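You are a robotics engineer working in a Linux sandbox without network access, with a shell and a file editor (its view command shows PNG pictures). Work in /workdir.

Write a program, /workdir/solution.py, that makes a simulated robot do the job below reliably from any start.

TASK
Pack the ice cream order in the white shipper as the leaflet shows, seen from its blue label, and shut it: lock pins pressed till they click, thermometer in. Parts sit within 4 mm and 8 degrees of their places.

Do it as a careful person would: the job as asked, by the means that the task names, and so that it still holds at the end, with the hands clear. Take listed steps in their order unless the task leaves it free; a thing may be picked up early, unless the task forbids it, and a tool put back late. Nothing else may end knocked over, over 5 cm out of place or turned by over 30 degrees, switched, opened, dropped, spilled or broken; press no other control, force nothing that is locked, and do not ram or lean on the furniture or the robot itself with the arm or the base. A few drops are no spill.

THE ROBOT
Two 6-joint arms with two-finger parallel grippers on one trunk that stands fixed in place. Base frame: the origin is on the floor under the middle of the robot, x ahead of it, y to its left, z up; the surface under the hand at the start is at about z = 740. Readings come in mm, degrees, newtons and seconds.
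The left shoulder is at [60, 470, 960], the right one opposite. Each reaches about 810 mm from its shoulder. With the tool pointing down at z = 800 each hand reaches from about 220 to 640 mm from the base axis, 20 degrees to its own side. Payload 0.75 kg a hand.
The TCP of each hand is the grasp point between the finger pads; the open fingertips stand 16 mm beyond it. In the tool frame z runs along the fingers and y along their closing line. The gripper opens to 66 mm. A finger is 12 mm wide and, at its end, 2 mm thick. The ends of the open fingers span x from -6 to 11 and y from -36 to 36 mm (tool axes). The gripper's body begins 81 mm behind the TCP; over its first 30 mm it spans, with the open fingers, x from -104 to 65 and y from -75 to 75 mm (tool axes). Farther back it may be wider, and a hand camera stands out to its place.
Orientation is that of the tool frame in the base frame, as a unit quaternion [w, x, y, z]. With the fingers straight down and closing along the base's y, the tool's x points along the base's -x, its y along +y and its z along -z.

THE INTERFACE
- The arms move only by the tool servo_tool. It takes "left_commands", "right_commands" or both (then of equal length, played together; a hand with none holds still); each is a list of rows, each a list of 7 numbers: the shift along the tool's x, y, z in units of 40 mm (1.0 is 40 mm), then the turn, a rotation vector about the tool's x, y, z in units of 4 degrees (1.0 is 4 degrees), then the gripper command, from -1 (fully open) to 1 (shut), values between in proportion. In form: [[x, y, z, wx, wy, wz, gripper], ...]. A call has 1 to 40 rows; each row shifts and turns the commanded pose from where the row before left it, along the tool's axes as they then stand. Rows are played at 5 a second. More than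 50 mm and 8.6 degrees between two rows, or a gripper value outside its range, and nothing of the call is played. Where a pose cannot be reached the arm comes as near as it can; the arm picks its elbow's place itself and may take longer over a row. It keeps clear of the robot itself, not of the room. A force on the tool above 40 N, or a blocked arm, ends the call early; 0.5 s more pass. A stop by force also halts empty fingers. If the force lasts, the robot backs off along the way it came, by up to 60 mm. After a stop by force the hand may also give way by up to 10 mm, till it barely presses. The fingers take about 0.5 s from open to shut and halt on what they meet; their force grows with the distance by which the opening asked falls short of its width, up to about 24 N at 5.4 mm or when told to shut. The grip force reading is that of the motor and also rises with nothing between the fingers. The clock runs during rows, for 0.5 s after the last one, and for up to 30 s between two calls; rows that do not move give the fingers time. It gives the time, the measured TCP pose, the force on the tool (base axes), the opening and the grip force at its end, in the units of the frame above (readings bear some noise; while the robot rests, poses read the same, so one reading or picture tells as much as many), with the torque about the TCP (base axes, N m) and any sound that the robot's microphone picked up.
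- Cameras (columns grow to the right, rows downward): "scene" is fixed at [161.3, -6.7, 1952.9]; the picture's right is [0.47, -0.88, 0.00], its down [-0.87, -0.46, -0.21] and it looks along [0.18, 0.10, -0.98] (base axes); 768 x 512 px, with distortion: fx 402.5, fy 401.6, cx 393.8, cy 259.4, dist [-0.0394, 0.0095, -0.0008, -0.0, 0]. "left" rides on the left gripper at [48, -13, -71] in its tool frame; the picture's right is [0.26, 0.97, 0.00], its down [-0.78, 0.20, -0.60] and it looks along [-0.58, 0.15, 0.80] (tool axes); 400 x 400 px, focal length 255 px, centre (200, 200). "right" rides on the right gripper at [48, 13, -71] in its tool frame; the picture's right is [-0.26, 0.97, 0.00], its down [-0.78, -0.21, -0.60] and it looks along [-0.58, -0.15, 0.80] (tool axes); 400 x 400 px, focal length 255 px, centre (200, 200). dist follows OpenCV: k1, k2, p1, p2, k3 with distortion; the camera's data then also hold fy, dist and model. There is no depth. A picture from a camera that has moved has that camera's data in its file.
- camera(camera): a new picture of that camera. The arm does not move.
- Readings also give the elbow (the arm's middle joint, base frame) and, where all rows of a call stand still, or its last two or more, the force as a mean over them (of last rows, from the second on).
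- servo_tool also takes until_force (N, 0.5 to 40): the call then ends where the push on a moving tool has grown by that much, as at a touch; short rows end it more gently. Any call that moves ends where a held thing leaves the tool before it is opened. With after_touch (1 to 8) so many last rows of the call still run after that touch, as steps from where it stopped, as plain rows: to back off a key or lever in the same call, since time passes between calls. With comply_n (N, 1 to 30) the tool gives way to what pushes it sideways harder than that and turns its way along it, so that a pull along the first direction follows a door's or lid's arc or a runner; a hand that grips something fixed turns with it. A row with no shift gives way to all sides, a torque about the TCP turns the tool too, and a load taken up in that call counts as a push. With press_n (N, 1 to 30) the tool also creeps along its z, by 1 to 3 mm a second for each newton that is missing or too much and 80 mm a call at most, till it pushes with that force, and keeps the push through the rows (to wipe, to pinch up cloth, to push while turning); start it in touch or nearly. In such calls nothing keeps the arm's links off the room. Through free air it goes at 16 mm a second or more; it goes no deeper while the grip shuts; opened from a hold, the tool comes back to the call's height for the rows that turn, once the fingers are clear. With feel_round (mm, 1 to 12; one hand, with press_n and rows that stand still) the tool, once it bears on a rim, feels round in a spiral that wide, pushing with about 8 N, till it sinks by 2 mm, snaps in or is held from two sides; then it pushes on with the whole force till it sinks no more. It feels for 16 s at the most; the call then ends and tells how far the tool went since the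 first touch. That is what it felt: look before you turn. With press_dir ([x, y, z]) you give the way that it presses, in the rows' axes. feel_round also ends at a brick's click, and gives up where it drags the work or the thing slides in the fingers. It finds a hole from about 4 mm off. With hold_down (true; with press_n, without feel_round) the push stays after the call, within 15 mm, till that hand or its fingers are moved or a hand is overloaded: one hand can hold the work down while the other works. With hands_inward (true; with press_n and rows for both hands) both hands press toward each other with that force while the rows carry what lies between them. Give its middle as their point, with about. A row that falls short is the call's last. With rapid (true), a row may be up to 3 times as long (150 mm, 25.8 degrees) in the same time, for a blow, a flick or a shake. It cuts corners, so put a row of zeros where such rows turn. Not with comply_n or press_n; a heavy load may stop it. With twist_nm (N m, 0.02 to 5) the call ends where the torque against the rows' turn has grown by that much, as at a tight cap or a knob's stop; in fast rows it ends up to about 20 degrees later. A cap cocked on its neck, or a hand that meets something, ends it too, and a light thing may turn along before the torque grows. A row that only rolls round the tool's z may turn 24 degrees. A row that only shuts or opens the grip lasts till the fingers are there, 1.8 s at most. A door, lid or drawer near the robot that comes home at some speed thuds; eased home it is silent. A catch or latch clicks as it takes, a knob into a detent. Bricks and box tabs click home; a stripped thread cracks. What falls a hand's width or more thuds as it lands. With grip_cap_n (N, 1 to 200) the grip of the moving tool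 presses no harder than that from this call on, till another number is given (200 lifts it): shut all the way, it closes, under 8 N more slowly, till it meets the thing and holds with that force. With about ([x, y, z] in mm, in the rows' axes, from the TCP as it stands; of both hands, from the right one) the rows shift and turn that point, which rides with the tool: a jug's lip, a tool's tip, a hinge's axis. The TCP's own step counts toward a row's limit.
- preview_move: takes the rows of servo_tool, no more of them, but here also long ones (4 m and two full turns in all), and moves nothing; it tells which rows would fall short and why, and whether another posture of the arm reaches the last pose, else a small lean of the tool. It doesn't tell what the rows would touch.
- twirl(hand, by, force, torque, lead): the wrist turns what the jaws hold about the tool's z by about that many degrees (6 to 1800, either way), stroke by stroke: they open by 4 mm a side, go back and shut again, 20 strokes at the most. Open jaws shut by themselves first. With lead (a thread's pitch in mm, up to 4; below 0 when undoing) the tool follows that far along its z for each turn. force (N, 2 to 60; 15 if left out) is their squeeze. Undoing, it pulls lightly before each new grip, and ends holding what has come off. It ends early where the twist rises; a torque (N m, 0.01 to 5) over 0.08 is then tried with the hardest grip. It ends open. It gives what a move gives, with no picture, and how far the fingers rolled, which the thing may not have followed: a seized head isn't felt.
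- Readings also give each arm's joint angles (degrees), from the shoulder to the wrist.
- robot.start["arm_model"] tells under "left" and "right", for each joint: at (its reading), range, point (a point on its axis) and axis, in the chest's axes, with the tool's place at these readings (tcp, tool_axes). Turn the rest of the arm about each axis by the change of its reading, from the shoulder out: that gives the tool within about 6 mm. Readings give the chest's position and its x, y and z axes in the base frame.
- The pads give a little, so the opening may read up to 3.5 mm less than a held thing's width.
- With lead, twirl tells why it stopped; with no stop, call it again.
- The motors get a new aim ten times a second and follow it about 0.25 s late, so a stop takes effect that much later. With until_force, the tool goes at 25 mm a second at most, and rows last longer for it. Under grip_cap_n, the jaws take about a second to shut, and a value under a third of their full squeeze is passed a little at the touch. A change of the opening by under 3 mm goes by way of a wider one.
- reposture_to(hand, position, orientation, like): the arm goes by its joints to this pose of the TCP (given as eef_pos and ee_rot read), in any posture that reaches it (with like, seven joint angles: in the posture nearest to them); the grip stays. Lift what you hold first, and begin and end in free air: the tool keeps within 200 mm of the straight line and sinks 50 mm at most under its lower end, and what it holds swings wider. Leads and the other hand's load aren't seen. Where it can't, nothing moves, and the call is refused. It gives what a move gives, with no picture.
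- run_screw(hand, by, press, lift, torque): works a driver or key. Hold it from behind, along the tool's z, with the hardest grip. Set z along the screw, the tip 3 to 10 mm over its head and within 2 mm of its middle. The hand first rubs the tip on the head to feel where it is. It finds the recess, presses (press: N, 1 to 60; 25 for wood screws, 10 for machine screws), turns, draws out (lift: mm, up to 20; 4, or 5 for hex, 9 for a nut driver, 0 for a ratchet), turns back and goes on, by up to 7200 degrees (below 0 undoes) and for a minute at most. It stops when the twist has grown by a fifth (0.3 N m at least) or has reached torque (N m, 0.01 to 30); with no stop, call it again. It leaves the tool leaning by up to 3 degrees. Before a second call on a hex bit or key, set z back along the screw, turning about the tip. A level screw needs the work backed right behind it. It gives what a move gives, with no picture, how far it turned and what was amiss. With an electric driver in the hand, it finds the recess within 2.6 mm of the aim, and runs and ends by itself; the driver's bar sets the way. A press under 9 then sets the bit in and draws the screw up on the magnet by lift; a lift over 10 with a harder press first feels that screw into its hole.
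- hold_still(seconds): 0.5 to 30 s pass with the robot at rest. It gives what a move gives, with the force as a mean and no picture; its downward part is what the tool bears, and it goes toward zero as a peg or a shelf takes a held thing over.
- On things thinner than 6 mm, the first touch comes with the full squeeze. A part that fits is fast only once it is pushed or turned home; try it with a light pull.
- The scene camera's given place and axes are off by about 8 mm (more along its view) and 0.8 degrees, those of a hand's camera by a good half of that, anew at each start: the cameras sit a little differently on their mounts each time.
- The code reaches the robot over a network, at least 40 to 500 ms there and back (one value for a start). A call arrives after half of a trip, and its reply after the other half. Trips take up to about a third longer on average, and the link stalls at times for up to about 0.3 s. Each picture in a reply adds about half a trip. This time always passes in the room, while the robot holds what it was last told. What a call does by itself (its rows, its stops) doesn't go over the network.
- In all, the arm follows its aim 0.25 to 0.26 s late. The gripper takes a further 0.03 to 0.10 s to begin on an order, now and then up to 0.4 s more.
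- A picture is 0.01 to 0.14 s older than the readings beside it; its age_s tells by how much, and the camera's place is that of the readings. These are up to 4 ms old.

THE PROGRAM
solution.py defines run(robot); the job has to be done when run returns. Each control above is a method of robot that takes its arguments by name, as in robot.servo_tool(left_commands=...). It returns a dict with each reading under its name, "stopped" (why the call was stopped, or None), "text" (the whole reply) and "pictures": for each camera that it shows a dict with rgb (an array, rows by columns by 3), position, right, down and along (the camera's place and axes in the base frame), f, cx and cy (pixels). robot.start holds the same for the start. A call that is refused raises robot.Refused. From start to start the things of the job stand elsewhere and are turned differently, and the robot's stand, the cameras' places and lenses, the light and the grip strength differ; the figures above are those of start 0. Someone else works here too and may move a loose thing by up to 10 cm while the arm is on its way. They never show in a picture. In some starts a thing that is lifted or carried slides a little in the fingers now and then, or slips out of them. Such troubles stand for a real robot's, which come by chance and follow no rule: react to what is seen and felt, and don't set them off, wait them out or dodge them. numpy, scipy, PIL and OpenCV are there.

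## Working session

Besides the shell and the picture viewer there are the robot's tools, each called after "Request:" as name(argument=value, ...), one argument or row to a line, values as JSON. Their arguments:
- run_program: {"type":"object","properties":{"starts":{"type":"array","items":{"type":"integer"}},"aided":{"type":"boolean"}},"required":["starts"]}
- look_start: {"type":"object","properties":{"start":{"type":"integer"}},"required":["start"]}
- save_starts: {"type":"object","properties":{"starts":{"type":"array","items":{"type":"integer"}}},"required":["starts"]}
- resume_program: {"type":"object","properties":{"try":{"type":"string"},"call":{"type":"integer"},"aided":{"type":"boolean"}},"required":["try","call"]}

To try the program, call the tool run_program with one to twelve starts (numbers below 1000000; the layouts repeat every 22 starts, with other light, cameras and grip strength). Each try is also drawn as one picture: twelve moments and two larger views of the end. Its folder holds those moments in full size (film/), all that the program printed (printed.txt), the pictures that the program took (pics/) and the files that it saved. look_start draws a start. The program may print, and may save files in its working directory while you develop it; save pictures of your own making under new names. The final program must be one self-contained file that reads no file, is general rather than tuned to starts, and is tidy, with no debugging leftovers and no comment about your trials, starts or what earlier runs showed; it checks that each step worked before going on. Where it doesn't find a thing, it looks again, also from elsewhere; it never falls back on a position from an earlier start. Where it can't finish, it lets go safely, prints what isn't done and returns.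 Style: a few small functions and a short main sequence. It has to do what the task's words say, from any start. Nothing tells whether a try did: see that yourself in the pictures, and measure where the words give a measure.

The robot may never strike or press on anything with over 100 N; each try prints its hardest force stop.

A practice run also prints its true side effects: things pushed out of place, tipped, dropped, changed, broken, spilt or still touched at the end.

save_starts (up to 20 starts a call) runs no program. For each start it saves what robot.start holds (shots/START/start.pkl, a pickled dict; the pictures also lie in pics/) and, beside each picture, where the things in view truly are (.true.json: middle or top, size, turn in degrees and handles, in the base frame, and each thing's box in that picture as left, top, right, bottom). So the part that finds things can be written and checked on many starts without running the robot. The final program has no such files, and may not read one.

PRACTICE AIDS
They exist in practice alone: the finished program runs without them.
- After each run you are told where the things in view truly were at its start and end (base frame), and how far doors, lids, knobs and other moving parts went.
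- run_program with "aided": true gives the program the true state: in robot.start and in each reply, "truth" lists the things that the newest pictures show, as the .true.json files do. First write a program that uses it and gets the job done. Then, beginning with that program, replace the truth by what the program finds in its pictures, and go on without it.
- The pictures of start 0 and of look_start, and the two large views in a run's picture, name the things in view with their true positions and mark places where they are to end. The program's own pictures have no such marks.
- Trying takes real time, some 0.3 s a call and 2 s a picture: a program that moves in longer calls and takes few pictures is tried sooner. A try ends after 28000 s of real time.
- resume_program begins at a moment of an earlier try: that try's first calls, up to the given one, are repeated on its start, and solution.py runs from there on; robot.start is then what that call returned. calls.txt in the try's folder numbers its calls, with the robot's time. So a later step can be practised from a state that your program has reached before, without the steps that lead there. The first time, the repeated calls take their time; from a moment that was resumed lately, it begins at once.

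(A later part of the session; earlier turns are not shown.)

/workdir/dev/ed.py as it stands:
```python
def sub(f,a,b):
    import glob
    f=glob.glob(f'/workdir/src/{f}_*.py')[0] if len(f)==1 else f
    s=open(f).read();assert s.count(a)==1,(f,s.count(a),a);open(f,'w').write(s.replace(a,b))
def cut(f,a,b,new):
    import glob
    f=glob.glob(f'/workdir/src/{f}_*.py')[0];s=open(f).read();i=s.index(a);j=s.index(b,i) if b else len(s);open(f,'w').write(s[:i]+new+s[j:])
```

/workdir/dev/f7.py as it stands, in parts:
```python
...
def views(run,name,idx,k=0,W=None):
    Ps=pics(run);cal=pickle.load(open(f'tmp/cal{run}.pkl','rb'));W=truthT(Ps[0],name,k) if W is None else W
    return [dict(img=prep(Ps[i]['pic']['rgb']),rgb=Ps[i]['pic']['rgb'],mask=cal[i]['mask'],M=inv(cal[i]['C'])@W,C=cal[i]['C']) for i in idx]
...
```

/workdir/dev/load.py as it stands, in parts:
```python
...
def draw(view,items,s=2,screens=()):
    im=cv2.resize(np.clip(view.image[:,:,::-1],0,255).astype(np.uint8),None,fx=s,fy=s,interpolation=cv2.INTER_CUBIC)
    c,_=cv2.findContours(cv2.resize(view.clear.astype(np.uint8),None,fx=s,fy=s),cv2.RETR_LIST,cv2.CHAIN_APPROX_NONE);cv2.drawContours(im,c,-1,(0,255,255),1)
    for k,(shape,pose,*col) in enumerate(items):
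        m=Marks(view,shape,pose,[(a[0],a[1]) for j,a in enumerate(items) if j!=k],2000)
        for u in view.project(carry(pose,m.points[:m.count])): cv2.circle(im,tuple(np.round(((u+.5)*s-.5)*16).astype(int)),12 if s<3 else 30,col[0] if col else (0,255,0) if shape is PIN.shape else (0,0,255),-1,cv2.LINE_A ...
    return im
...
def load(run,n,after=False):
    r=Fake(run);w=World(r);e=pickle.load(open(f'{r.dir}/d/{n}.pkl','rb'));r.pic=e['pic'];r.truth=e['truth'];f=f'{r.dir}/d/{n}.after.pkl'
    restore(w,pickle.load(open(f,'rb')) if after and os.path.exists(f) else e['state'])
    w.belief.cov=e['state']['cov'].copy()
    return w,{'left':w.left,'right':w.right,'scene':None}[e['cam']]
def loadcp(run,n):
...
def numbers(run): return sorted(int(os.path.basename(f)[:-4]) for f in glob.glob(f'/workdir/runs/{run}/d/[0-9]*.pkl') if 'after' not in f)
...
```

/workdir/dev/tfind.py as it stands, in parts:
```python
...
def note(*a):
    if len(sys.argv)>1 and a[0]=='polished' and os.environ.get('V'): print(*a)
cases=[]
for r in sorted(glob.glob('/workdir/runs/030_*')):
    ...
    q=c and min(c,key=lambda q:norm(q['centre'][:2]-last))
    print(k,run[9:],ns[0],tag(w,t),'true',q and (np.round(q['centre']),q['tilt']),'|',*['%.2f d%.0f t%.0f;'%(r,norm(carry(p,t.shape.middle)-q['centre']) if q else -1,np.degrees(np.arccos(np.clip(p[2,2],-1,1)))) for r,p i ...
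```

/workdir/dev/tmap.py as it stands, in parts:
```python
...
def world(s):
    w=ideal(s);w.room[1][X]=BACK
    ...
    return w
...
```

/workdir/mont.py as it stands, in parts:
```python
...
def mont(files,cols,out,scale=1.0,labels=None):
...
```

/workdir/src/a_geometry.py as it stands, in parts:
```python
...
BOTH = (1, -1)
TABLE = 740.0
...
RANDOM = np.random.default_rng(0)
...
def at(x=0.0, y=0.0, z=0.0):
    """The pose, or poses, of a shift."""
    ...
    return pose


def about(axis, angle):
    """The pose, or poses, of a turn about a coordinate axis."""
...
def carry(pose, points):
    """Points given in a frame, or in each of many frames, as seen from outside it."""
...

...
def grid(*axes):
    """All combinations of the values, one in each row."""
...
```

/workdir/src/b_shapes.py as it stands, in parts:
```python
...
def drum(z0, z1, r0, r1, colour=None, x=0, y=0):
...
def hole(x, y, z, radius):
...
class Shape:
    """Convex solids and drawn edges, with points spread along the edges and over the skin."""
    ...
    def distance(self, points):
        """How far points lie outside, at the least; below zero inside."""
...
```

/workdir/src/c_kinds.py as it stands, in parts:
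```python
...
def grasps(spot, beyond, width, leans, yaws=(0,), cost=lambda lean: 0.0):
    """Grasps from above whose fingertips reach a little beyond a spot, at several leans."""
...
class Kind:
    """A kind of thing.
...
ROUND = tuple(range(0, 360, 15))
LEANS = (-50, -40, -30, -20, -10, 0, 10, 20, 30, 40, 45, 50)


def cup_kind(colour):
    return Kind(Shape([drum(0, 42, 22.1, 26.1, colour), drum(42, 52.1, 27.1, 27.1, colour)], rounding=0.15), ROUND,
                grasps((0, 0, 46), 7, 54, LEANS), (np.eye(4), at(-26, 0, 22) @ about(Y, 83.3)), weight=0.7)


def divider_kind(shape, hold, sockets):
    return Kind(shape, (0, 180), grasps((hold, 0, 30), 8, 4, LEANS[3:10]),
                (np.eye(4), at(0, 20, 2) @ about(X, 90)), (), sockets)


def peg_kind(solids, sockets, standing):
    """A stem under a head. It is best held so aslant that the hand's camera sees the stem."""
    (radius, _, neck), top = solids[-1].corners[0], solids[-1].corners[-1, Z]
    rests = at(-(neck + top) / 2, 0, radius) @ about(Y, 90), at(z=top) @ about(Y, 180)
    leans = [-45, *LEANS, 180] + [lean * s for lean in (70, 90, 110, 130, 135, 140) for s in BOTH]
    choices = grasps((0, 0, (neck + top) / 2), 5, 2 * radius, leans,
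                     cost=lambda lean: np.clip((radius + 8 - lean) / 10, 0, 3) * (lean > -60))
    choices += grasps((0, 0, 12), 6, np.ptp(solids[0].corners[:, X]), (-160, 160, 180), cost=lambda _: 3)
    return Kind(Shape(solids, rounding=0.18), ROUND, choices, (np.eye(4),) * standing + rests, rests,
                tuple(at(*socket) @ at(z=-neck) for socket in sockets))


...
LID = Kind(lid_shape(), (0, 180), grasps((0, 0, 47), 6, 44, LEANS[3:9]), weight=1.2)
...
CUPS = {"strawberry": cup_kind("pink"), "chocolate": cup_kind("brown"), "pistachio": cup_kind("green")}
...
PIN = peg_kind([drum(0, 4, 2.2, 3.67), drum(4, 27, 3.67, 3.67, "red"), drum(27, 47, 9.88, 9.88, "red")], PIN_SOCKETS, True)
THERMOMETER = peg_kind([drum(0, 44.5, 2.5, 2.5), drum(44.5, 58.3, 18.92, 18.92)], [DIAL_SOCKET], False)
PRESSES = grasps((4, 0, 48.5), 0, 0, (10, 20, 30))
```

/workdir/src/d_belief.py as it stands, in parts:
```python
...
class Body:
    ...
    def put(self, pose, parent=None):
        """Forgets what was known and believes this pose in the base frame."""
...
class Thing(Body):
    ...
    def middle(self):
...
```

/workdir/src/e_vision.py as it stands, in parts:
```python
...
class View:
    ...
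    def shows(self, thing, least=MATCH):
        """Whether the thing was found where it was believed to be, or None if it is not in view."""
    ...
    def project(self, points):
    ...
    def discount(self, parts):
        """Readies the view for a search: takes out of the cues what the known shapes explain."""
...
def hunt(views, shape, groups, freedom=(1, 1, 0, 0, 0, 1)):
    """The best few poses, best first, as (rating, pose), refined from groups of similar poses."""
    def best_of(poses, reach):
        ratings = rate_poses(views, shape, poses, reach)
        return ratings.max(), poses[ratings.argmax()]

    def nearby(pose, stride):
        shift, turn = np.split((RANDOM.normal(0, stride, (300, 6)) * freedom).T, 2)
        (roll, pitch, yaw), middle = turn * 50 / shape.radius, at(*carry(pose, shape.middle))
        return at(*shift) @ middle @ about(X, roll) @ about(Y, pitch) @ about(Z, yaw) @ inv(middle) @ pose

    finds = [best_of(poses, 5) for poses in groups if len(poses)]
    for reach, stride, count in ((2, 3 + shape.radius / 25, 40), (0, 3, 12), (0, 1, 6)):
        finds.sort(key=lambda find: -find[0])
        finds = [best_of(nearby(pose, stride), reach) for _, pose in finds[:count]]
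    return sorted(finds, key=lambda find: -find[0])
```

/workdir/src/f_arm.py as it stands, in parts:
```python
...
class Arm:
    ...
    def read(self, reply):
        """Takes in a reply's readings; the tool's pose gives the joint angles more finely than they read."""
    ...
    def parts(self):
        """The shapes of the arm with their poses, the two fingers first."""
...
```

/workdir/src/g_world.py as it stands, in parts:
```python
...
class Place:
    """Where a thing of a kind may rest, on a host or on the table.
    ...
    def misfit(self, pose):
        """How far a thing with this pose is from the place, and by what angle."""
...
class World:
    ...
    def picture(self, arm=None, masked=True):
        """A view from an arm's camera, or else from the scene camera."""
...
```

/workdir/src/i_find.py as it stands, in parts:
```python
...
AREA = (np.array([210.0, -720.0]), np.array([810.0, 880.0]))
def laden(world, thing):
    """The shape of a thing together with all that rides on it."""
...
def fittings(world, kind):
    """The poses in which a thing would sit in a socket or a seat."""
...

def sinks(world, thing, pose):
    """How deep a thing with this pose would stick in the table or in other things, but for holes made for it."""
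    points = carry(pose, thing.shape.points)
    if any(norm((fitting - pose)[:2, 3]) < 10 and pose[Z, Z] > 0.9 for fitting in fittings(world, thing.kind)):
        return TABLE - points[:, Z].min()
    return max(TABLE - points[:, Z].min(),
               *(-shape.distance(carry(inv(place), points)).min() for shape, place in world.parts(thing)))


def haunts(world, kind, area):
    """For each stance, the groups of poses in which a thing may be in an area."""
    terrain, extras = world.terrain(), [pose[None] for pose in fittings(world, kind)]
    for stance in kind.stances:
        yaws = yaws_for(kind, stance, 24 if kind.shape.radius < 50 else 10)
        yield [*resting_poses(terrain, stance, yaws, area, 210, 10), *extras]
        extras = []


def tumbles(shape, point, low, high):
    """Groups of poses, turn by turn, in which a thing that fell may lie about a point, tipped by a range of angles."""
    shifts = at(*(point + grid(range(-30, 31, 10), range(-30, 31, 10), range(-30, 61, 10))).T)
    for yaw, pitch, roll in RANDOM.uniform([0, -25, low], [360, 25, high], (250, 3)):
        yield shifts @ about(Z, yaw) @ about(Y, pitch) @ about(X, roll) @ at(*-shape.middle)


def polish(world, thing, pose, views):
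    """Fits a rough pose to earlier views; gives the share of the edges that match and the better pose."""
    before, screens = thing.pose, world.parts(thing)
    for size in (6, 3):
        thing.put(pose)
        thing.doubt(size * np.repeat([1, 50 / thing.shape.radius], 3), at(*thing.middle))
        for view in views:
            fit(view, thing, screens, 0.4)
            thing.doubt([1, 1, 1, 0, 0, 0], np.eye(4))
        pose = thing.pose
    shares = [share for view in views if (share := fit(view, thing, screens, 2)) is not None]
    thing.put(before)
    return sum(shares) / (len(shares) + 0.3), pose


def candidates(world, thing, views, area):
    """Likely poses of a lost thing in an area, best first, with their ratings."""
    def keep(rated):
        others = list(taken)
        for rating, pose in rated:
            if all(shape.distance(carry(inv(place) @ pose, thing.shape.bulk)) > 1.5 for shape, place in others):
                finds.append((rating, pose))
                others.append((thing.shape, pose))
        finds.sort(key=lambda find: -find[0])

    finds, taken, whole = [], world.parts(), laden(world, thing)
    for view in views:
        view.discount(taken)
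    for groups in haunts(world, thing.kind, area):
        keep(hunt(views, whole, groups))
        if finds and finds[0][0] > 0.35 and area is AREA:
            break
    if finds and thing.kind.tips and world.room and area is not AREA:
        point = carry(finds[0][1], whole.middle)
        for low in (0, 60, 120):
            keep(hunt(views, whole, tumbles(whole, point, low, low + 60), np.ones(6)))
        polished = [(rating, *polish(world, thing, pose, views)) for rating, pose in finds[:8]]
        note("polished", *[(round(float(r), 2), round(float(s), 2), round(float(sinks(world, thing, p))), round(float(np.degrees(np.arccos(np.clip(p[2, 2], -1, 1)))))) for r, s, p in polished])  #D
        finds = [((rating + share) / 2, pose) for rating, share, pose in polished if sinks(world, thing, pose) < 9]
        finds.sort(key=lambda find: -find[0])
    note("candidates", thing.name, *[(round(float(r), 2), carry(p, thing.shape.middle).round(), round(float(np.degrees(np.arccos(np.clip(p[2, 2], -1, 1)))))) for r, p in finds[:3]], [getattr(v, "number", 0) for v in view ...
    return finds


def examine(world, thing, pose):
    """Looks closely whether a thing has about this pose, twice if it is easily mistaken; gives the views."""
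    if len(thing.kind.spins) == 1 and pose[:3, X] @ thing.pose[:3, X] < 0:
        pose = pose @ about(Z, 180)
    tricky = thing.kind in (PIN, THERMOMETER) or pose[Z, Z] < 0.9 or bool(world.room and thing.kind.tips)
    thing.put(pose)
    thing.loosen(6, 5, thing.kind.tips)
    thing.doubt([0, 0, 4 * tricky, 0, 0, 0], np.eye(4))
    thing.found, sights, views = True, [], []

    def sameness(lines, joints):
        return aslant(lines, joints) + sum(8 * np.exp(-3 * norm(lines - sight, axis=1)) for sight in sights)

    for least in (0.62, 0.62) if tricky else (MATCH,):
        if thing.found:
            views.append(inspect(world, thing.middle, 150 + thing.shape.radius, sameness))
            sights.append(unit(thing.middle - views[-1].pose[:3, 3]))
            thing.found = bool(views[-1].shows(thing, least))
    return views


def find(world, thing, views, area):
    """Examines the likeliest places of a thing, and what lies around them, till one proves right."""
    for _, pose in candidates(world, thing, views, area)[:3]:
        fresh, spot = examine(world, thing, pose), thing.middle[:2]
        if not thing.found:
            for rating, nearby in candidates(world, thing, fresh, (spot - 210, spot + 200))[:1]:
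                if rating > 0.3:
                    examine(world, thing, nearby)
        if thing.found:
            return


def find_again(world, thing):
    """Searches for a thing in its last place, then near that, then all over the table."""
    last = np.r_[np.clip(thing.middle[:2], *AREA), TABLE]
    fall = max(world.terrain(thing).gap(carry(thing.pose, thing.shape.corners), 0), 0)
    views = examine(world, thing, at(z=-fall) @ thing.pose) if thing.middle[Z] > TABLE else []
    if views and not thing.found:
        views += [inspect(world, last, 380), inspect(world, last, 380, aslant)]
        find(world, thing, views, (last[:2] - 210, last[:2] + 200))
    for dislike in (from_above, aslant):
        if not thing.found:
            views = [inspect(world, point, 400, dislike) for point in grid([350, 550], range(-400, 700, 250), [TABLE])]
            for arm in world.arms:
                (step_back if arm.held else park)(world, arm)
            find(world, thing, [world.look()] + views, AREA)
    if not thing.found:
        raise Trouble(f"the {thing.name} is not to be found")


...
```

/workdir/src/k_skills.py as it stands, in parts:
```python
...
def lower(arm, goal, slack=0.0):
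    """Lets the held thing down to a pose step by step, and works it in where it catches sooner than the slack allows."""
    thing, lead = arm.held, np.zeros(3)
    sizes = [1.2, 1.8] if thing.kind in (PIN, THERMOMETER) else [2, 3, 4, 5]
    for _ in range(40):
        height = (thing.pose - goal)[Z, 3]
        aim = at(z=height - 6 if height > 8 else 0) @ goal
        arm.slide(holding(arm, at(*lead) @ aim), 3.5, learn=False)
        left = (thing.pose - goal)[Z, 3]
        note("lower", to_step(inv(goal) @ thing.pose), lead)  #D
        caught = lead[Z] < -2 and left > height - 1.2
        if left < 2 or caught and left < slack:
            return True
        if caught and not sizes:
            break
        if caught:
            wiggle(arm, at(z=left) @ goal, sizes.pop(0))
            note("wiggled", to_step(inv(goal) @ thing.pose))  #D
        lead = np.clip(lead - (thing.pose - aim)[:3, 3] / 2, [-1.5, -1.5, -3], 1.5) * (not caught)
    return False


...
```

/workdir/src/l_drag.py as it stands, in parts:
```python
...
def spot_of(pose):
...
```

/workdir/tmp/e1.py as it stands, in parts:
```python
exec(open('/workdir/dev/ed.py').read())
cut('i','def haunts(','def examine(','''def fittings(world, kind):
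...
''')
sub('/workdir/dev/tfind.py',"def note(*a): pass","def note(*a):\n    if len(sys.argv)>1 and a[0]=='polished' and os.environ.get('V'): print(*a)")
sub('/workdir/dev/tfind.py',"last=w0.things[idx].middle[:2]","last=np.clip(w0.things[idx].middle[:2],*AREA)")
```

```bash
cd /workdir; cat > tmp/e2.py <<'E'
exec(open('/workdir/dev/ed.py').read())
cut('i','def sinks(','def haunts(','''def oddness(world, thing, pose):
    """How far a thing with this pose would hover, or stick in the table or in other things, unless it is in a hole."""
    def gap(shape, place):
        return min(shape.distance(carry(inv(place) @ pose, thing.shape.points)).min(),
                   thing.shape.distance(carry(inv(pose) @ place, shape.points)).min())

    height = carry(pose, thing.shape.corners)[:, Z].min() - TABLE
    if pose[Z, Z] > 0.9 and any(norm((fitting - pose)[:2, 3]) < 10 for fitting in fittings(world, thing.kind)):
        return -height
    return abs(min(height, *itertools.starmap(gap, world.parts(thing))))


''')
cut('i','def tumbles(','def polish(','''def tumbles(shape, point, low, high):
    """Groups of poses, turn by turn, in which a thing that fell may lie about a point, tipped by a range of angles."""
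    spots = point + grid(range(-30, 31, 10), range(-30, 31, 10), range(-30, 61, 10))
    for yaw, pitch, roll in RANDOM.uniform([0, -25, low], [360, 25, high], (250, 3)):
        turn = about(Z, yaw) @ about(Y, pitch) @ about(X, roll) @ at(*-shape.middle)
        yield at(*spots[spots[:, Z] + carry(turn, shape.corners)[:, Z].min() > TABLE - 10].T) @ turn


''')
cut('i','def candidates(','def examine(','''def candidates(world, thing, views, area):
    """Likely poses of a lost thing in an area, best first, with their ratings."""
    def keep(rated):
        others = list(taken)
        for rating, pose in rated:
            if all(shape.distance(carry(inv(place) @ pose, thing.shape.bulk)) > 1.5 for shape, place in others):
                finds.append((rating, pose))
                others.append((thing.shape, pose))
        finds.sort(key=lambda find: -find[0])

    finds, taken, whole = [], world.parts(), laden(world, thing)
    for view in views:
        view.discount(taken)
    for groups in haunts(world, thing.kind, area):
        keep(hunt(views, whole, groups))
        if finds and finds[0][0] > 0.35 and area is AREA:
            break
    if finds and thing.kind.tips and world.room and area is not AREA:
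        point = carry(finds[0][1], whole.middle)
        for low in (0, 60, 120):
            rated = hunt(views, whole, tumbles(whole, point, low, low + 60), np.ones(6))
            keep(find for find in rated if oddness(world, thing, find[1]) < 16)
        polished = [(rating, *polish(world, thing, pose, views)) for rating, pose in finds[:8]]
        note("polished", *[(round(float(r), 2), round(float(s), 2), round(float(oddness(world, thing, p))), round(float(np.degrees(np.arccos(np.clip(p[2, 2], -1, 1)))))) for r, s, p in polished])  #D
        finds = [((rating + share) / 2, pose) for rating, share, pose in polished if oddness(world, thing, pose) < 8]
        finds.sort(key=lambda find: -find[0])
    note("candidates", thing.name, *[(round(float(r), 2), carry(p, thing.shape.middle).round(), round(float(np.degrees(np.arccos(np.clip(p[2, 2], -1, 1)))))) for r, p in finds[:3]], [getattr(v, "number", 0) for v in views][:4])  #D
    return finds


''')
sub('/workdir/dev/tfind.py',"'%.0fs'%(time.time()-t0),flush=True)","""'%.0fs'%(time.time()-t0),flush=True)
    if f:
        for v in views[1:]:
            c=v.project(carry(f[0][1],[t.shape.middle]))[0];im=draw(v,[(t.shape,f[0][1])],3);h=int(t.shape.radius*2+120)
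            ims.append(cv2.resize(cv2.getRectSubPix(im,(2*h,2*h),tuple(np.clip(c,0,400)*3)),(400,400))[::-1,::-1].copy());labels.append(str(k))
mont(ims,6,'/workdir/tmp/a.png',.7,labels)""")
sub('/workdir/dev/tfind.py',"cases=[]","cases=[];ims=[];labels=[]")
E
python tmp/e2.py; V=1 python dev/tfind.py 10 14 21 22 30 35 36 38 43 2>&1 | head -60
```

```text
polished (0.33, 0.65, 7, 130) (0.3, 0.66, 10, 127) (0.27, 0.5, 13, 125) (0.24, 0.64, 3, 92) (0.22, 0.42, 6, 91) (0.22, 0.53, 7, 84) (0.21, 0.63, 1, 83) (0.2, 0.41, 15, 82)
10 85 64 th19 true (array([327., 361., 768.]), 93) | 0.49 d563 t130; 0.44 d556 t92; 0.42 d696 t83; 7s
polished (0.71, 0.86, 0, 89) (0.7, 0.79, 3, 76) (0.7, 0.84, 2, 89) (0.63, 0.78, 4, 104) (0.62, 0.42, 6, 36) (0.59, 0.32, 17, 116) (0.45, 0.26, 7, 0) (0.45, 0.44, 20, 6)
14 85 753 icbr9 true (array([ 599., -190.,  789.]), 0) | 0.79 d166 t89; 0.77 d166 t89; 0.74 d163 t76; 11s
polished (0.46, 0.9, 9, 18) (0.44, 0.19, 17, 0) (0.37, 0.5, 9, 176)
21 88 913 li1 true (array([539., 429., 826.]), 18) | 6s
polished (0.62, 0.87, 9, 12) (0.61, 0.78, 12, 11) (0.56, 0.8, 1, 173) (0.56, 0.84, 4, 170) (0.35, 0.66, 11, 131) (0.29, 0.68, 2, 84) (0.27, 0.52, 3, 83) (0.25, 0.57, 7, 178)
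22 88 1098 th19 true (array([347., 420., 769.]), 180) | 0.70 d6 t170; 0.68 d4 t173; 0.48 d267 t84; 5s
polished (0.23, 0.52, 0, 39) (0.19, 0.38, 4, 142) (0.18, 0.43, 3, 92) (0.17, 0.48, 9, 175) (0.16, 0.51, 12, 84) (0.13, 0.35, 1, 173) (0.12, 0.43, 5, 140) (0.1, 0.0, 18, 178)
30 92 68 th19 true (array([551., 331., 769.]), 180) | 0.37 d878 t39; 0.31 d856 t92; 0.28 d860 t142; 6s
polished (0.55, 0.83, 1, 1) (0.53, 0.84, 1, 1) (0.47, 0.4, 5, 92) (0.46, 0.44, 2, 77) (0.46, 0.61, 0, 158) (0.38, 0.47, 0, 133) (0.08, 0.35, 14, 21) (0.06, 0.0, -18, 0)
35 94 274 chcu13 true (array([469.,  60., 774.]), 0) | 0.69 d246 t1; 0.68 d246 t1; 0.54 d247 t158; 14s
polished (0.45, 0.53, 5, 140) (0.4, 0.51, 5, 139) (0.31, 0.37, 13, 101) (0.29, 0.34, 20, 76) (0.12, 0.39, 4, 12) (0.05, 0.0, 14, 0)
36 94 471 stcu11 true (array([469., -90., 774.]), 0) | 0.49 d372 t140; 0.45 d372 t139; 0.25 d377 t12; 11s
polished (0.28, 0.5, 10, 24) (0.27, 0.37, 10, 157) (0.27, 0.33, 7, 136) (0.26, 0.37, 16, 82) (0.22, 0.36, 3, 12) (0.16, 0.45, 17, 4)
38 94 1066 picu15 true (array([391.,  60., 774.]), 0) | 0.30 d334 t136; 0.29 d332 t12; 11s
polished (0.53, 0.27, 9, 158) (0.45, 0.61, 8, 76) (0.44, 0.58, 16, 4) (0.44, 0.44, 9, 71) (0.43, 0.55, 9, 57) (0.41, 0.48, 10, 90) (0.4, 0.36, 9, 137) (0.29, 0.41, 9, 36)
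43 99 866 icbr10 true (array([591., 335., 827.]), 87) | 15s
```

View /workdir/tmp/a.png

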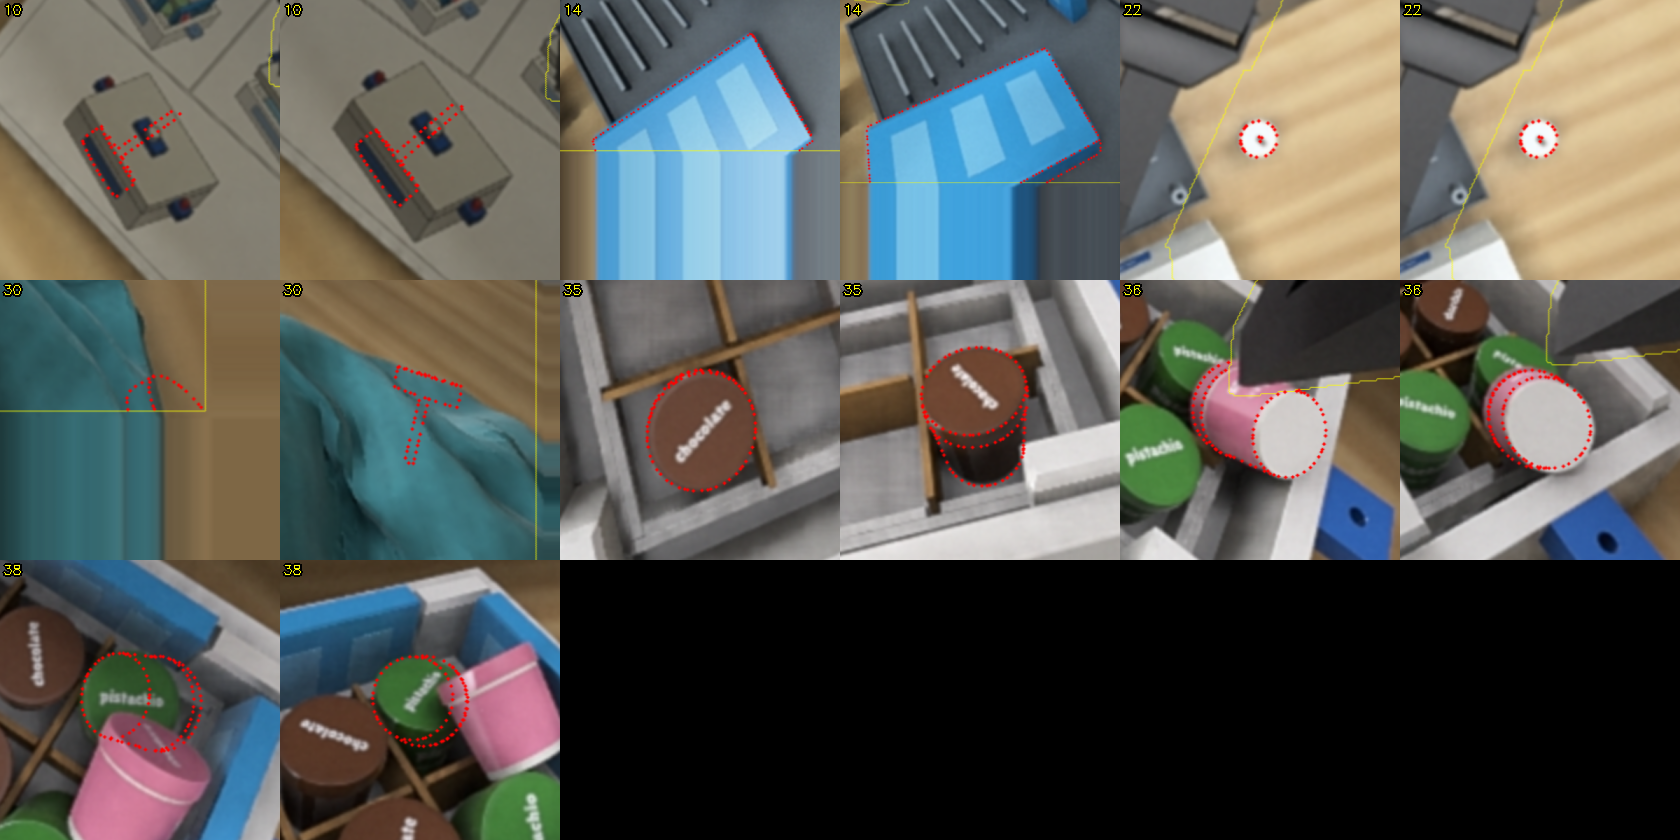

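```bash
cd /workdir; cat > tmp/e3.py <<'E'
exec(open('/workdir/dev/ed.py').read())
sub('i','''        finds = [((rating + share) / 2, pose) for rating, share, pose in polished if oddness(world, thing, pose) < 8]
''','''        finds = [((rating + share) / 2 - max(oddness(world, thing, pose) - 3, 0) / 60, pose)
                 for rating, share, pose in polished]
''')
sub('i','''            thing.found = bool(views[-1].shows(thing, least))
''','''            thing.found = bool(views[-1].shows(thing, least)) and oddness(world, thing, thing.pose) < 14
''')
cut('i','def find(world','def find_again(','''def find(world, thing, views, area):
    """Examines the likeliest places of a thing, and what lies around them, till one proves right."""
    last, earlier = thing.pose, [] if area is AREA else views
    for _, pose in candidates(world, thing, views, area)[:3]:
        fresh, spot = examine(world, thing, pose), thing.middle[:2]
        if not thing.found:
            for rating, nearby in candidates(world, thing, earlier + fresh, (spot - 210, spot + 200))[:1]:
                if rating > 0.3:
                    examine(world, thing, nearby)
        if thing.found:
            return
    thing.put(last)


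''')
cut('c','def cup_kind(','def divider_kind(','''def cup_kind(colour):
    """A cup is held by its rim; one that has toppled is also held by its waist, and turned over in steps."""
    solids = [drum(0, 3, 22.1, 22.39), drum(3, 42, 22.39, 26.1, colour), drum(42, 52.1, 27.1, 27.1, colour)]
    stances = np.eye(4), at(-26, 0, 22) @ about(Y, 83.3), at(z=52.1) @ about(Y, 180)
    choices = grasps((0, 0, 46), 7, 54, LEANS) + grasps((0, 0, 24), 3, 48.5, STEEP, cost=lambda _: 2)
    return Kind(Shape(solids, rounding=0.15), ROUND, choices, stances, stances[:2], weight=0.7)


''')
sub('c','''LEANS = (-50, -40, -30, -20, -10, 0, 10, 20, 30, 40, 45, 50)
''','''LEANS = (-50, -40, -30, -20, -10, 0, 10, 20, 30, 40, 45, 50)
STEEP = (180, *(lean * s for lean in (70, 90, 110, 130, 135, 140) for s in BOTH))
''')
sub('c','''    leans = [-45, *LEANS, 180] + [lean * s for lean in (70, 90, 110, 130, 135, 140) for s in BOTH]
    choices = grasps((0, 0, (neck + top) / 2), 5, 2 * radius, leans,
''','''    choices = grasps((0, 0, (neck + top) / 2), 5, 2 * radius, (-45, *LEANS, *STEEP),
''')
E
python tmp/e3.py; V=1 python dev/tfind.py 21 22 31 36 43 2>&1 | head -60; cat > tmp/t8.py <<'E'
exec(open('/workdir/dev/load.py').read())
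s=CUPS['chocolate'].shape;print(len(s.points),np.unique(s.points[s.sharp][:,2].round()),s.bulk)
for run in ('029_start51','029_start58','030_start82','030_start99','029_start67','030_start89'):
    n=min(int(f.split('cp')[-1][:-4]) for f in glob.glob(f'/workdir/runs/{run}/d/cp*.pkl'));w=loadcp(run,n);t0=time.time()
    print(run,[round(float(oddness(w,t,t.pose))) for t in w.things],time.time()-t0)
E
python tmp/t8.py
```

```text
polished (0.46, 0.2, 17, 0) (0.37, 0.37, 9, 158)
21 88 913 li1 true (array([539., 429., 826.]), 18) | 0.26 d27 t158; 0.10 d64 t0; 7s
polished (0.62, 0.87, 4, 9) (0.6, 0.82, 8, 12) (0.58, 0.83, 1, 169) (0.56, 0.81, 3, 173) (0.56, 0.84, 7, 172) (0.46, 0.55, 4, 145) (0.39, 0.42, 12, 130) (0.29, 0.48, 1, 90)
22 88 1098 th19 true (array([347., 420., 769.]), 180) | 0.72 d7 t9; 0.71 d8 t169; 0.68 d5 t173; 5s
polished (0.63, 0.42, 1, 118) (0.63, 0.49, 4, 135) (0.61, 0.83, 1, 49) (0.55, 0.43, 10, 85) (0.53, 0.42, 9, 35) (0.44, 0.53, 9, 169) (0.43, 0.42, 5, 6) (0.14, 0.41, 9, 174)
31 92 381 picu15 true (array([553., 210., 792.]), 48) | 0.72 d2 t49; 0.53 d6 t135; 0.53 d5 t118; 12s
polished (0.61, 0.79, 5, 139) (0.51, 0.79, 5, 139) (0.4, 0.31, 16, 164) (0.38, 0.46, 19, 29) (0.09, 0.35, 3, 7) (0.07, 0.16, 15, 168) (0.07, 0.08, 0, 180) (0.05, 0.0, 14, 0)
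36 94 471 stcu11 true (array([469., -90., 774.]), 0) | 0.67 d371 t139; 0.61 d371 t139; 0.21 d379 t7; 14s
polished (0.53, 0.87, 1, 87) (0.49, 0.35, 5, 153) (0.48, 0.87, 1, 87) (0.48, 0.44, 2, 117) (0.44, 0.69, 2, 111) (0.42, 0.6, 18, 4)
43 99 866 icbr10 true (array([591., 335., 827.]), 87) | 0.70 d5 t87; 0.68 d5 t87; 0.57 d19 t111; 13s
1224 [ 0. 42. 52.] [-0.  -0.  22.5]
029_start51 [0, 0, 7, 1, -8, -8, -8, 0, 0, 0, 0, 2, 1, 3, 0, 1, 1, 1, 1, -9] 0.17548584938049316
029_start58 [0, 0, 0, 0, -8, -8, -8, 0, 0, 0, 0, 4, 1, 1, 1, 0, 0, 0, 1, 1] 0.19283509254455566
030_start82 [0, 0, 0, 0, -8, -8, -8, 0, 0, 0, 0, 0, 4, 6, 0, 1, 0, 1, 0, 0] 0.18601393699645996
030_start99 [0, 0, 0, 1, -8, -8, -8, 0, 0, 0, 0, 0, 1, 1, 1, 1, 0, 0, 0, 0] 0.18023133277893066
029_start67 [0, 0, 2, 2, -8, -8, -8, 0, 0, 0, 0, 1, 0, 1, 2, 1, 0, 1, 1, 1] 0.18882083892822266
030_start89 [0, 0, 0, 1, -8, -8, -8, 0, 0, 0, 0, 0, 1, 6, 0, 1, 0, 0, 0, 0] 0.2072587013244629
```

```bash
cd /workdir; cat > tmp/e4.py <<'E'
exec(open('/workdir/dev/ed.py').read())
sub('i','''            thing.found = bool(views[-1].shows(thing, least)) and oddness(world, thing, thing.pose) < 14
    return views
''','''            thing.found = bool(views[-1].shows(thing, least))
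    if thing.kind in PEGS and oddness(world, thing, thing.pose) > 14:
        thing.found = False
    return views
''')
sub('i','tricky = thing.kind in (PIN, THERMOMETER) or','tricky = thing.kind in PEGS or')
sub('k','if thing.kind in (PIN, THERMOMETER) else','if thing.kind in PEGS else')
sub('c','PRESSES = ','PEGS = (PIN, THERMOMETER)\nPRESSES = ')
cut('i','def tumbles(','def polish(','''def tumbles(kind, pose):
    """Groups of poses, turn by turn, in which a thing that fell may lie askew near a pose."""
    middle = carry(pose, kind.shape.middle)
    spots = middle + grid(range(-3, 4), range(-3, 4), range(-3, 7)) * (9 + kind.shape.radius / 40)
    for way, tilt, yaw in RANDOM.uniform(-1, 1, (250, 3)) * [90, 50, 180 if kind.spins == ROUND else 12]:
        turn = about(Z, way) @ about(X, tilt) @ about(Z, yaw - way) @ at(*-middle) @ pose
        yield at(*spots[spots[:, Z] + carry(turn, kind.shape.corners)[:, Z].min() > TABLE - 10].T) @ turn


''')
cut('i','def candidates(','def examine(','''def candidates(world, thing, views, area):
    """Likely poses of a lost thing in an area, best first, with their ratings."""
    def apart(rated):
        others = list(taken)
        for rating, pose in rated:
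            if all(shape.distance(carry(inv(place) @ pose, thing.shape.bulk)) > 1.5 for shape, place in others):
                others.append((thing.shape, pose))
                yield rating, pose

    def best_first(rated):
        return sorted(rated, key=lambda find: -find[0])

    finds, taken, whole = [], world.parts(), laden(world, thing)
    fallen = thing.kind.tips and world.room and area is not AREA
    for view in views:
        view.discount(taken)
    for groups in haunts(world, thing.kind, area):
        resting = list(apart(hunt(views, whole, groups)))
        finds += resting
        if resting and fallen:
            askew = hunt(views, whole, tumbles(thing.kind, resting[0][1]), np.ones(6))
            finds += apart(find for find in askew if oddness(world, thing, find[1]) < 16)
        elif resting and resting[0][0] > 0.35 and area is AREA:
            break
    finds = best_first([polish(world, thing, *find, views) for find in best_first(finds)[:8]] if fallen else finds)
    note("candidates", thing.name, *[(round(float(r), 2), carry(p, thing.shape.middle).round(), round(float(np.degrees(np.arccos(np.clip(p[2, 2], -1, 1)))))) for r, p in finds[:3]], [getattr(v, "number", 0) for v in views][:4])  #D
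    return finds


''')
sub('i','''def polish(world, thing, pose, views):
    """Fits a rough pose to earlier views; gives the share of the edges that match and the better pose."""''','''def polish(world, thing, rating, pose, views):
    """Fits a rough pose to earlier views; gives a better rating and the better pose."""''')
sub('i','''    return sum(shares) / (len(shares) + 0.3), pose
''','''    return (rating + sum(shares) / (len(shares) + 0.3)) / 2 - max(oddness(world, thing, pose) - 3, 0) / 60, pose
''')
E
python tmp/e4.py; (python dev/tfind.py 21 21 22 31 36 43 44 40 29 28 27 > tmp/o1.txt 2>&1 &  python dev/tfind.py 3 4 5 8 9 14 15 17 18 19 20 42 > tmp/o2.txt 2>&1; wait); cat tmp/o1.txt tmp/o2.txt | head -40
```

```text
21 88 913 li1 true (array([539., 429., 826.]), 18) | 0.65 d4 t18; 0.10 d64 t0; 5s
21 88 913 li1 true (array([539., 429., 826.]), 18) | 0.64 d4 t18; 0.08 d63 t0; 5s
22 88 1098 th19 true (array([347., 420., 769.]), 180) | 0.72 d6 t172; 0.69 d6 t171; 0.51 d276 t93; 4s
31 92 381 picu15 true (array([553., 210., 792.]), 48) | 0.72 d2 t49; 0.59 d9 t149; 0.54 d8 t155; 12s
36 94 471 stcu11 true (array([469., -90., 774.]), 0) | 0.65 d371 t139; 0.35 d381 t30; 0.20 d378 t17; 10s
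43 99 866 icbr10 true (array([591., 335., 827.]), 87) | 0.72 d5 t87; 0.68 d5 t87; 0.42 d41 t7; 13s
44 67 359 stcu11 true (array([552., 145., 784.]), 0) | 0.64 d6 t1; 0.52 d13 t17; 0.52 d42 t164; 17s
40 99 111 th19 true (array([392., 361., 760.]), 69) | 0.55 d3 t68; 0.47 d4 t68; 0.41 d3 t72; 8s
29 89 1006 lopi17 true (array([361.,  71., 791.]), 18) | 0.72 d7 t18; 0.62 d8 t18; 0.59 d7 t19; 13s
28 89 877 li1 true (array([560., 515., 810.]), 22) | 0.78 d5 t22; 0.26 d40 t1; 0.07 d159 t0; 6s
27 89 848 li1 true (array([558., 459., 826.]), 19) | 0.32 d15 t18; 0.08 d65 t0; 6s
3 79 613 icbr8 true (array([539., 341., 851.]), 0) | 0.73 d4 t0; 0.68 d4 t0; 0.32 d53 t110; 12s
4 79 888 lopi17 true (array([265., 281., 750.]), 91) | 0.65 d3 t93; 0.65 d3 t93; 0.51 d17 t167; 10s
5 82 531 chcu14 true (array([483.,  88., 803.]), 48) | 0.62 d6 t39; 0.62 d8 t30; 0.58 d34 t140; 13s
8 82 1224 li1 true (array([551., 377., 822.]), 17) | 0.38 d41 t8; 0.34 d61 t0; 6s
9 82 1372 th19 true (array([334., 155., 787.]), 180) | 0.54 d5 t176; 0.46 d5 t176; 0.32 d39 t83; 7s
14 85 753 icbr9 true (array([ 599., -190.,  789.]), 0) | 0.81 d165 t91; 0.80 d166 t91; 0.77 d166 t91; 12s
15 85 870 li1 true (array([557., 528., 809.]), 22) | 0.81 d10 t21; 0.33 d61 t0; 0.15 d181 t0; 9s
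17 88 286 picu16 true (array([440., -18., 765.]), 83) | 0.72 d4 t83; 0.71 d4 t83; 0.51 d17 t144; 15s
18 88 475 picu15 true (array([476., 118., 795.]), 38) | 0.70 d4 t38; 0.69 d4 t38; 0.52 d13 t20; 14s
19 88 727 icbr9 true (array([ 435., -137.,  789.]), 0) | 0.78 d7 t1; 0.77 d7 t1; 0.39 d39 t100; 9s
20 88 881 li1 true (array([512., 549., 768.]), 0) | 0.83 d4 t0; 0.81 d4 t0; 5s
42 99 757 icbr8 true (array([519.,  35., 761.]), 93) | 0.75 d3 t88; 0.71 d3 t88; 0.41 d39 t5; 9s
```

```bash
cd /workdir; cat > tmp/e5.py <<'E'
exec(open('/workdir/dev/ed.py').read())
sub('i','''            finds += apart(find for find in askew if oddness(world, thing, find[1]) < 16)
''','''            finds += [find for find in askew if oddness(world, thing, find[1]) < 16][:12 // len(thing.kind.stances)]
''')
sub('i','for find in best_first(finds)[:8]]','for find in best_first(finds)[:14]]')
sub('e','''((2, 3 + shape.radius / 25, 40), (0, 3, 12), (0, 1, 6)):''','''((2, 3 + shape.radius / 25, 40), (2, 3 + shape.radius / 60, 24), (0, 3, 12), (0, 1, 9)):''')
E
python tmp/e5.py; (python dev/tfind.py 21 27 27 27 8 8 8 28 15 22 9 > tmp/o1.txt 2>&1 &  python dev/tfind.py 5 31 36 44 18 > tmp/o2.txt 2>&1; wait); cat tmp/o1.txt tmp/o2.txt | head -40
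```

```text
21 88 913 li1 true (array([539., 429., 826.]), 18) | 0.65 d4 t18; 0.65 d4 t18; 0.64 d4 t18; 8s
27 89 848 li1 true (array([558., 459., 826.]), 19) | 0.29 d17 t16; 0.28 d13 t21; 0.24 d16 t17; 8s
27 89 848 li1 true (array([558., 459., 826.]), 19) | 0.36 d13 t31; 0.28 d16 t18; 0.27 d13 t27; 9s
27 89 848 li1 true (array([558., 459., 826.]), 19) | 0.34 d5 t33; 0.30 d14 t20; 0.30 d20 t21; 9s
8 82 1224 li1 true (array([551., 377., 822.]), 17) | 0.39 d68 t1; 0.36 d35 t6; 0.25 d49 t8; 9s
8 82 1224 li1 true (array([551., 377., 822.]), 17) | 0.35 d28 t5; 0.32 d61 t0; 0.22 d10 t16; 7s
8 82 1224 li1 true (array([551., 377., 822.]), 17) | -0.06 d82 t6; -0.15 d42 t17; 7s
28 89 877 li1 true (array([560., 515., 810.]), 22) | 0.78 d5 t22; 0.77 d5 t22; 0.75 d5 t22; 12s
15 85 870 li1 true (array([557., 528., 809.]), 22) | 0.35 d56 t0; 0.21 d170 t2; 9s
22 88 1098 th19 true (array([347., 420., 769.]), 180) | 0.74 d7 t169; 0.70 d8 t170; 0.69 d11 t169; 7s
9 82 1372 th19 true (array([334., 155., 787.]), 180) | 0.55 d6 t179; 0.55 d5 t176; 0.55 d5 t176; 8s
5 82 531 chcu14 true (array([483.,  88., 803.]), 48) | 0.64 d7 t45; 0.63 d7 t30; 0.63 d5 t39; 19s
31 92 381 picu15 true (array([553., 210., 792.]), 48) | 0.74 d2 t49; 0.71 d2 t49; 0.70 d2 t49; 20s
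36 94 471 stcu11 true (array([469., -90., 774.]), 0) | 0.68 d371 t139; 0.67 d371 t139; 0.66 d372 t137; 24s
44 67 359 stcu11 true (array([552., 145., 784.]), 0) | 0.67 d6 t1; 0.67 d6 t1; 0.66 d6 t1; 20s
18 88 475 picu15 true (array([476., 118., 795.]), 38) | 0.70 d4 t38; 0.69 d4 t38; 0.69 d4 t38; 23s
```

```bash
cd /workdir; cat > tmp/t9.py <<'E'
exec(open('/workdir/dev/load.py').read())
def note(*a): pass
for run,ns in (('030_start89',(848,850,852)),('030_start82',(1224,1226,1228)),('030_start85',(870,872,874))):
    views=[]
    for n in ns:
        n=min(numbers(run),key=lambda m:abs(m-n));w,arm=load(run,n,True);views.append(w.picture(arm))
    t=w.lid;t.found=False;q=[q for q in w.robot.truth if 'lid' in q['name']][0];print(q['centre'],q['yaw'],q['tilt'],'last',t.middle,spot_of(t.pose)[2])
    for v in views: v.discount(w.parts())
    l=t.middle[:2]
    for g in haunts(w,LID,(l-210,l+200)):
        print([(round(r,2),carry(p,t.shape.middle).round(),spot_of(p)[2].round()) for r,p in hunt(views,t.shape,g)[:4]])
    for _ in range(3): print('  ',[(round(r,2),carry(p,t.shape.middle).round(),spot_of(p)[2].round(),np.degrees(np.arccos(p[2,2])).round()) for r,p in hunt(views,t.shape,tumbles(LID,t.pose),np.ones(6))[:2]])
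E
python tmp/t9.py | sed 's/np.float64//g; s/array//g'
```

```text
[558.0, 459.0, 826.0] 149.0 19 last [583.02 396.36 868.79] 133.26680973212845
[((0.44), ([581., 468., 768.]), (-3.0)), ((0.41), ([584., 473., 768.]), (10.0)), ((0.4), ([583., 469., 768.]), (15.0)), ((0.4), ([566., 478., 768.]), (157.0))]
   [((0.53), ([560., 459., 828.]), (146.0), (21.0)), ((0.52), ([562., 461., 823.]), (149.0), (14.0))]
   [((0.56), ([562., 459., 829.]), (147.0), (21.0)), ((0.55), ([562., 461., 828.]), (149.0), (16.0))]
   [((0.6), ([563., 461., 827.]), (149.0), (16.0)), ((0.53), ([566., 461., 825.]), (149.0), (20.0))]
[551.0, 377.0, 822.0] -83.0 17 last [556.62 300.56 870.49] 96.4628554496557
[((0.44), ([575., 405., 768.]), (16.0)), ((0.43), ([565., 394., 768.]), (158.0)), ((0.42), ([576., 401., 768.]), (17.0)), ((0.42), ([575., 406., 768.]), (16.0))]
   [((0.72), ([547., 373., 822.]), (96.0), (17.0)), ((0.63), ([546., 374., 823.]), (97.0), (17.0))]
   [((0.62), ([548., 373., 818.]), (97.0), (20.0)), ((0.6), ([548., 374., 822.]), (96.0), (18.0))]
   [((0.65), ([548., 373., 820.]), (95.0), (19.0)), ((0.63), ([551., 374., 823.]), (96.0), (15.0))]
[557.0, 528.0, 809.0] 162.0 22 last [582.61 439.02 817.01] -32.48042860621148
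[((0.53), ([514., 368., 853.]), (75.0)), ((0.47), ([591., 558., 768.]), (-6.0)), ((0.44), ([583., 537., 768.]), (12.0)), ((0.43), ([583., 535., 768.]), (13.0))]
   [((0.47), ([565., 529., 829.]), (-16.0), (9.0)), ((0.47), ([558., 520., 828.]), (-34.0), (37.0))]
   [((0.46), ([549., 518., 829.]), (-33.0), (41.0)), ((0.41), ([541., 510., 844.]), (-34.0), (49.0))]
   [((0.47), ([554., 517., 828.]), (-23.0), (38.0)), ((0.44), ([571., 526., 824.]), (-42.0), (30.0))]
```

```bash
cd /workdir; cat > tmp/e6.py <<'E'
exec(open('/workdir/dev/ed.py').read())
cut('i','def tumbles(','def polish(','''def tumbles(thing, pose):
    """Groups of poses, turn by turn, in which a thing that fell may lie askew near a pose."""
    shape, is_round = thing.shape, thing.kind.spins == ROUND
    spots = carry(pose, shape.middle) + grid(range(-3, 4), range(-3, 4), range(-3, 7)) * (9 + shape.radius / 40)
    for base in [pose] if is_round else [pose, thing.pose]:
        for way, tilt, yaw in RANDOM.uniform(-1, 1, (250, 3)) * [90, 50, 180 if is_round else 15]:
            turn = about(Z, way) @ about(X, tilt) @ about(Z, yaw - way) @ at(*-carry(base, shape.middle)) @ base
            yield at(*spots[spots[:, Z] + carry(turn, shape.corners)[:, Z].min() > TABLE - 10].T) @ turn


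''')
cut('i','def candidates(','def examine(','''def distinct(thing, finds):
    """The finds, best first, without those that are much the same as a better one."""
    kept = []
    for rating, pose in sorted(finds, key=lambda find: -find[0]):
        if all(max(Place(thing.kind, None, other, 0).misfit(pose)) > 15 for _, other in kept):
            kept.append((rating, pose))
    return kept


def candidates(world, thing, views, area):
    """Likely poses of a lost thing in an area, best first, with their ratings."""
    def free(pose):
        return all(shape.distance(carry(inv(place) @ pose, thing.shape.bulk)) > 1.5 for shape, place in world.parts())

    finds, whole, fallen = [], laden(world, thing), thing.kind.tips and world.room and area is not AREA
    for view in views:
        view.discount(world.parts())
    for groups in haunts(world, thing.kind, area):
        rough = distinct(thing, [find for find in hunt(views, whole, groups) if free(find[1])])
        if fallen:
            seeds = rough = rough[:3 // len(thing.kind.stances)]
            for _, pose in seeds:
                askew = hunt(views, whole, tumbles(thing, pose), np.ones(6))
                rough = rough + [find for find in askew if oddness(world, thing, find[1]) < 16][:4]
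            rough = [polish(world, thing, *find, views) for find in rough]
        finds = distinct(thing, finds + rough)
        if finds and finds[0][0] > 0.35 and area is AREA:
            break
    note("candidates", thing.name, *[(round(float(r), 2), carry(p, thing.shape.middle).round(), round(float(np.degrees(np.arccos(np.clip(p[2, 2], -1, 1)))))) for r, p in finds[:3]], [getattr(v, "number", 0) for v in views][:4])  #D
    return finds


''')
E
python tmp/e6.py; grep -n "distinct" src/e_vision.py | head -3; sed -i 's/\bdistinct(thing/sift(thing/' src/i_find.py; (python dev/tfind.py 21 27 27 8 8 28 15 15 > tmp/o1.txt 2>&1 &  python dev/tfind.py 5 31 43 22 9 40 4 3 > tmp/o2.txt 2>&1; wait); cat tmp/o1.txt tmp/o2.txt | head -40
```

```text
117:        """The way along each normal to the likeliest edge, and how distinct that is."""
230:        offsets, distinct = view.nearest_edges(view.project(points), marks.normals, reach * leeway)
234:            weights = trust * distinct / (1 + np.square((wanted - slopes @ change) * 3 / reach / leeway))
21 88 913 li1 true (array([539., 429., 826.]), 18) | 0.68 d4 t18; 0.08 d64 t0; 0.08 d72 t2; 25s
27 89 848 li1 true (array([558., 459., 826.]), 19) | 0.71 d5 t19; 0.18 d67 t0; 0.10 d75 t4; 26s
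27 89 848 li1 true (array([558., 459., 826.]), 19) | 0.71 d5 t19; 0.38 d10 t18; 0.12 d60 t4; 23s
8 82 1224 li1 true (array([551., 377., 822.]), 17) | 0.80 d6 t17; 0.31 d60 t0; 0.18 d70 t2; 19s
8 82 1224 li1 true (array([551., 377., 822.]), 17) | 0.79 d6 t17; 0.31 d61 t0; 0.31 d65 t0; 24s
28 89 877 li1 true (array([560., 515., 810.]), 22) | 0.78 d5 t22; 0.33 d39 t1; 0.30 d46 t0; 22s
15 85 870 li1 true (array([557., 528., 809.]), 22) | 0.83 d10 t21; 0.42 d8 t12; 0.34 d50 t0; 25s
15 85 870 li1 true (array([557., 528., 809.]), 22) | 0.83 d10 t21; 0.35 d49 t0; 0.34 d61 t0; 26s
5 82 531 chcu14 true (array([483.,  88., 803.]), 48) | 0.68 d7 t48; 0.56 d35 t144; 0.49 d10 t14; 23s
31 92 381 picu15 true (array([553., 210., 792.]), 48) | 0.60 d5 t46; 0.58 d9 t155; 0.53 d7 t38; 20s
43 99 866 icbr10 true (array([591., 335., 827.]), 87) | 0.72 d5 t87; 0.28 d78 t26; 0.27 d74 t43; 23s
22 88 1098 th19 true (array([347., 420., 769.]), 180) | 0.71 d6 t170; 0.48 d11 t150; 0.38 d41 t85; 7s
9 82 1372 th19 true (array([334., 155., 787.]), 180) | 0.53 d6 t177; 0.34 d35 t33; 0.32 d42 t92; 7s
40 99 111 th19 true (array([392., 361., 760.]), 69) | 0.55 d4 t68; 0.38 d39 t158; 0.28 d29 t162; 10s
4 79 888 lopi17 true (array([265., 281., 750.]), 91) | 0.67 d3 t93; 0.52 d17 t161; 0.48 d16 t174; 14s
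3 79 613 icbr8 true (array([539., 341., 851.]), 0) | 0.71 d4 t0; 0.47 d16 t1; 0.28 d37 t87; 22s
```

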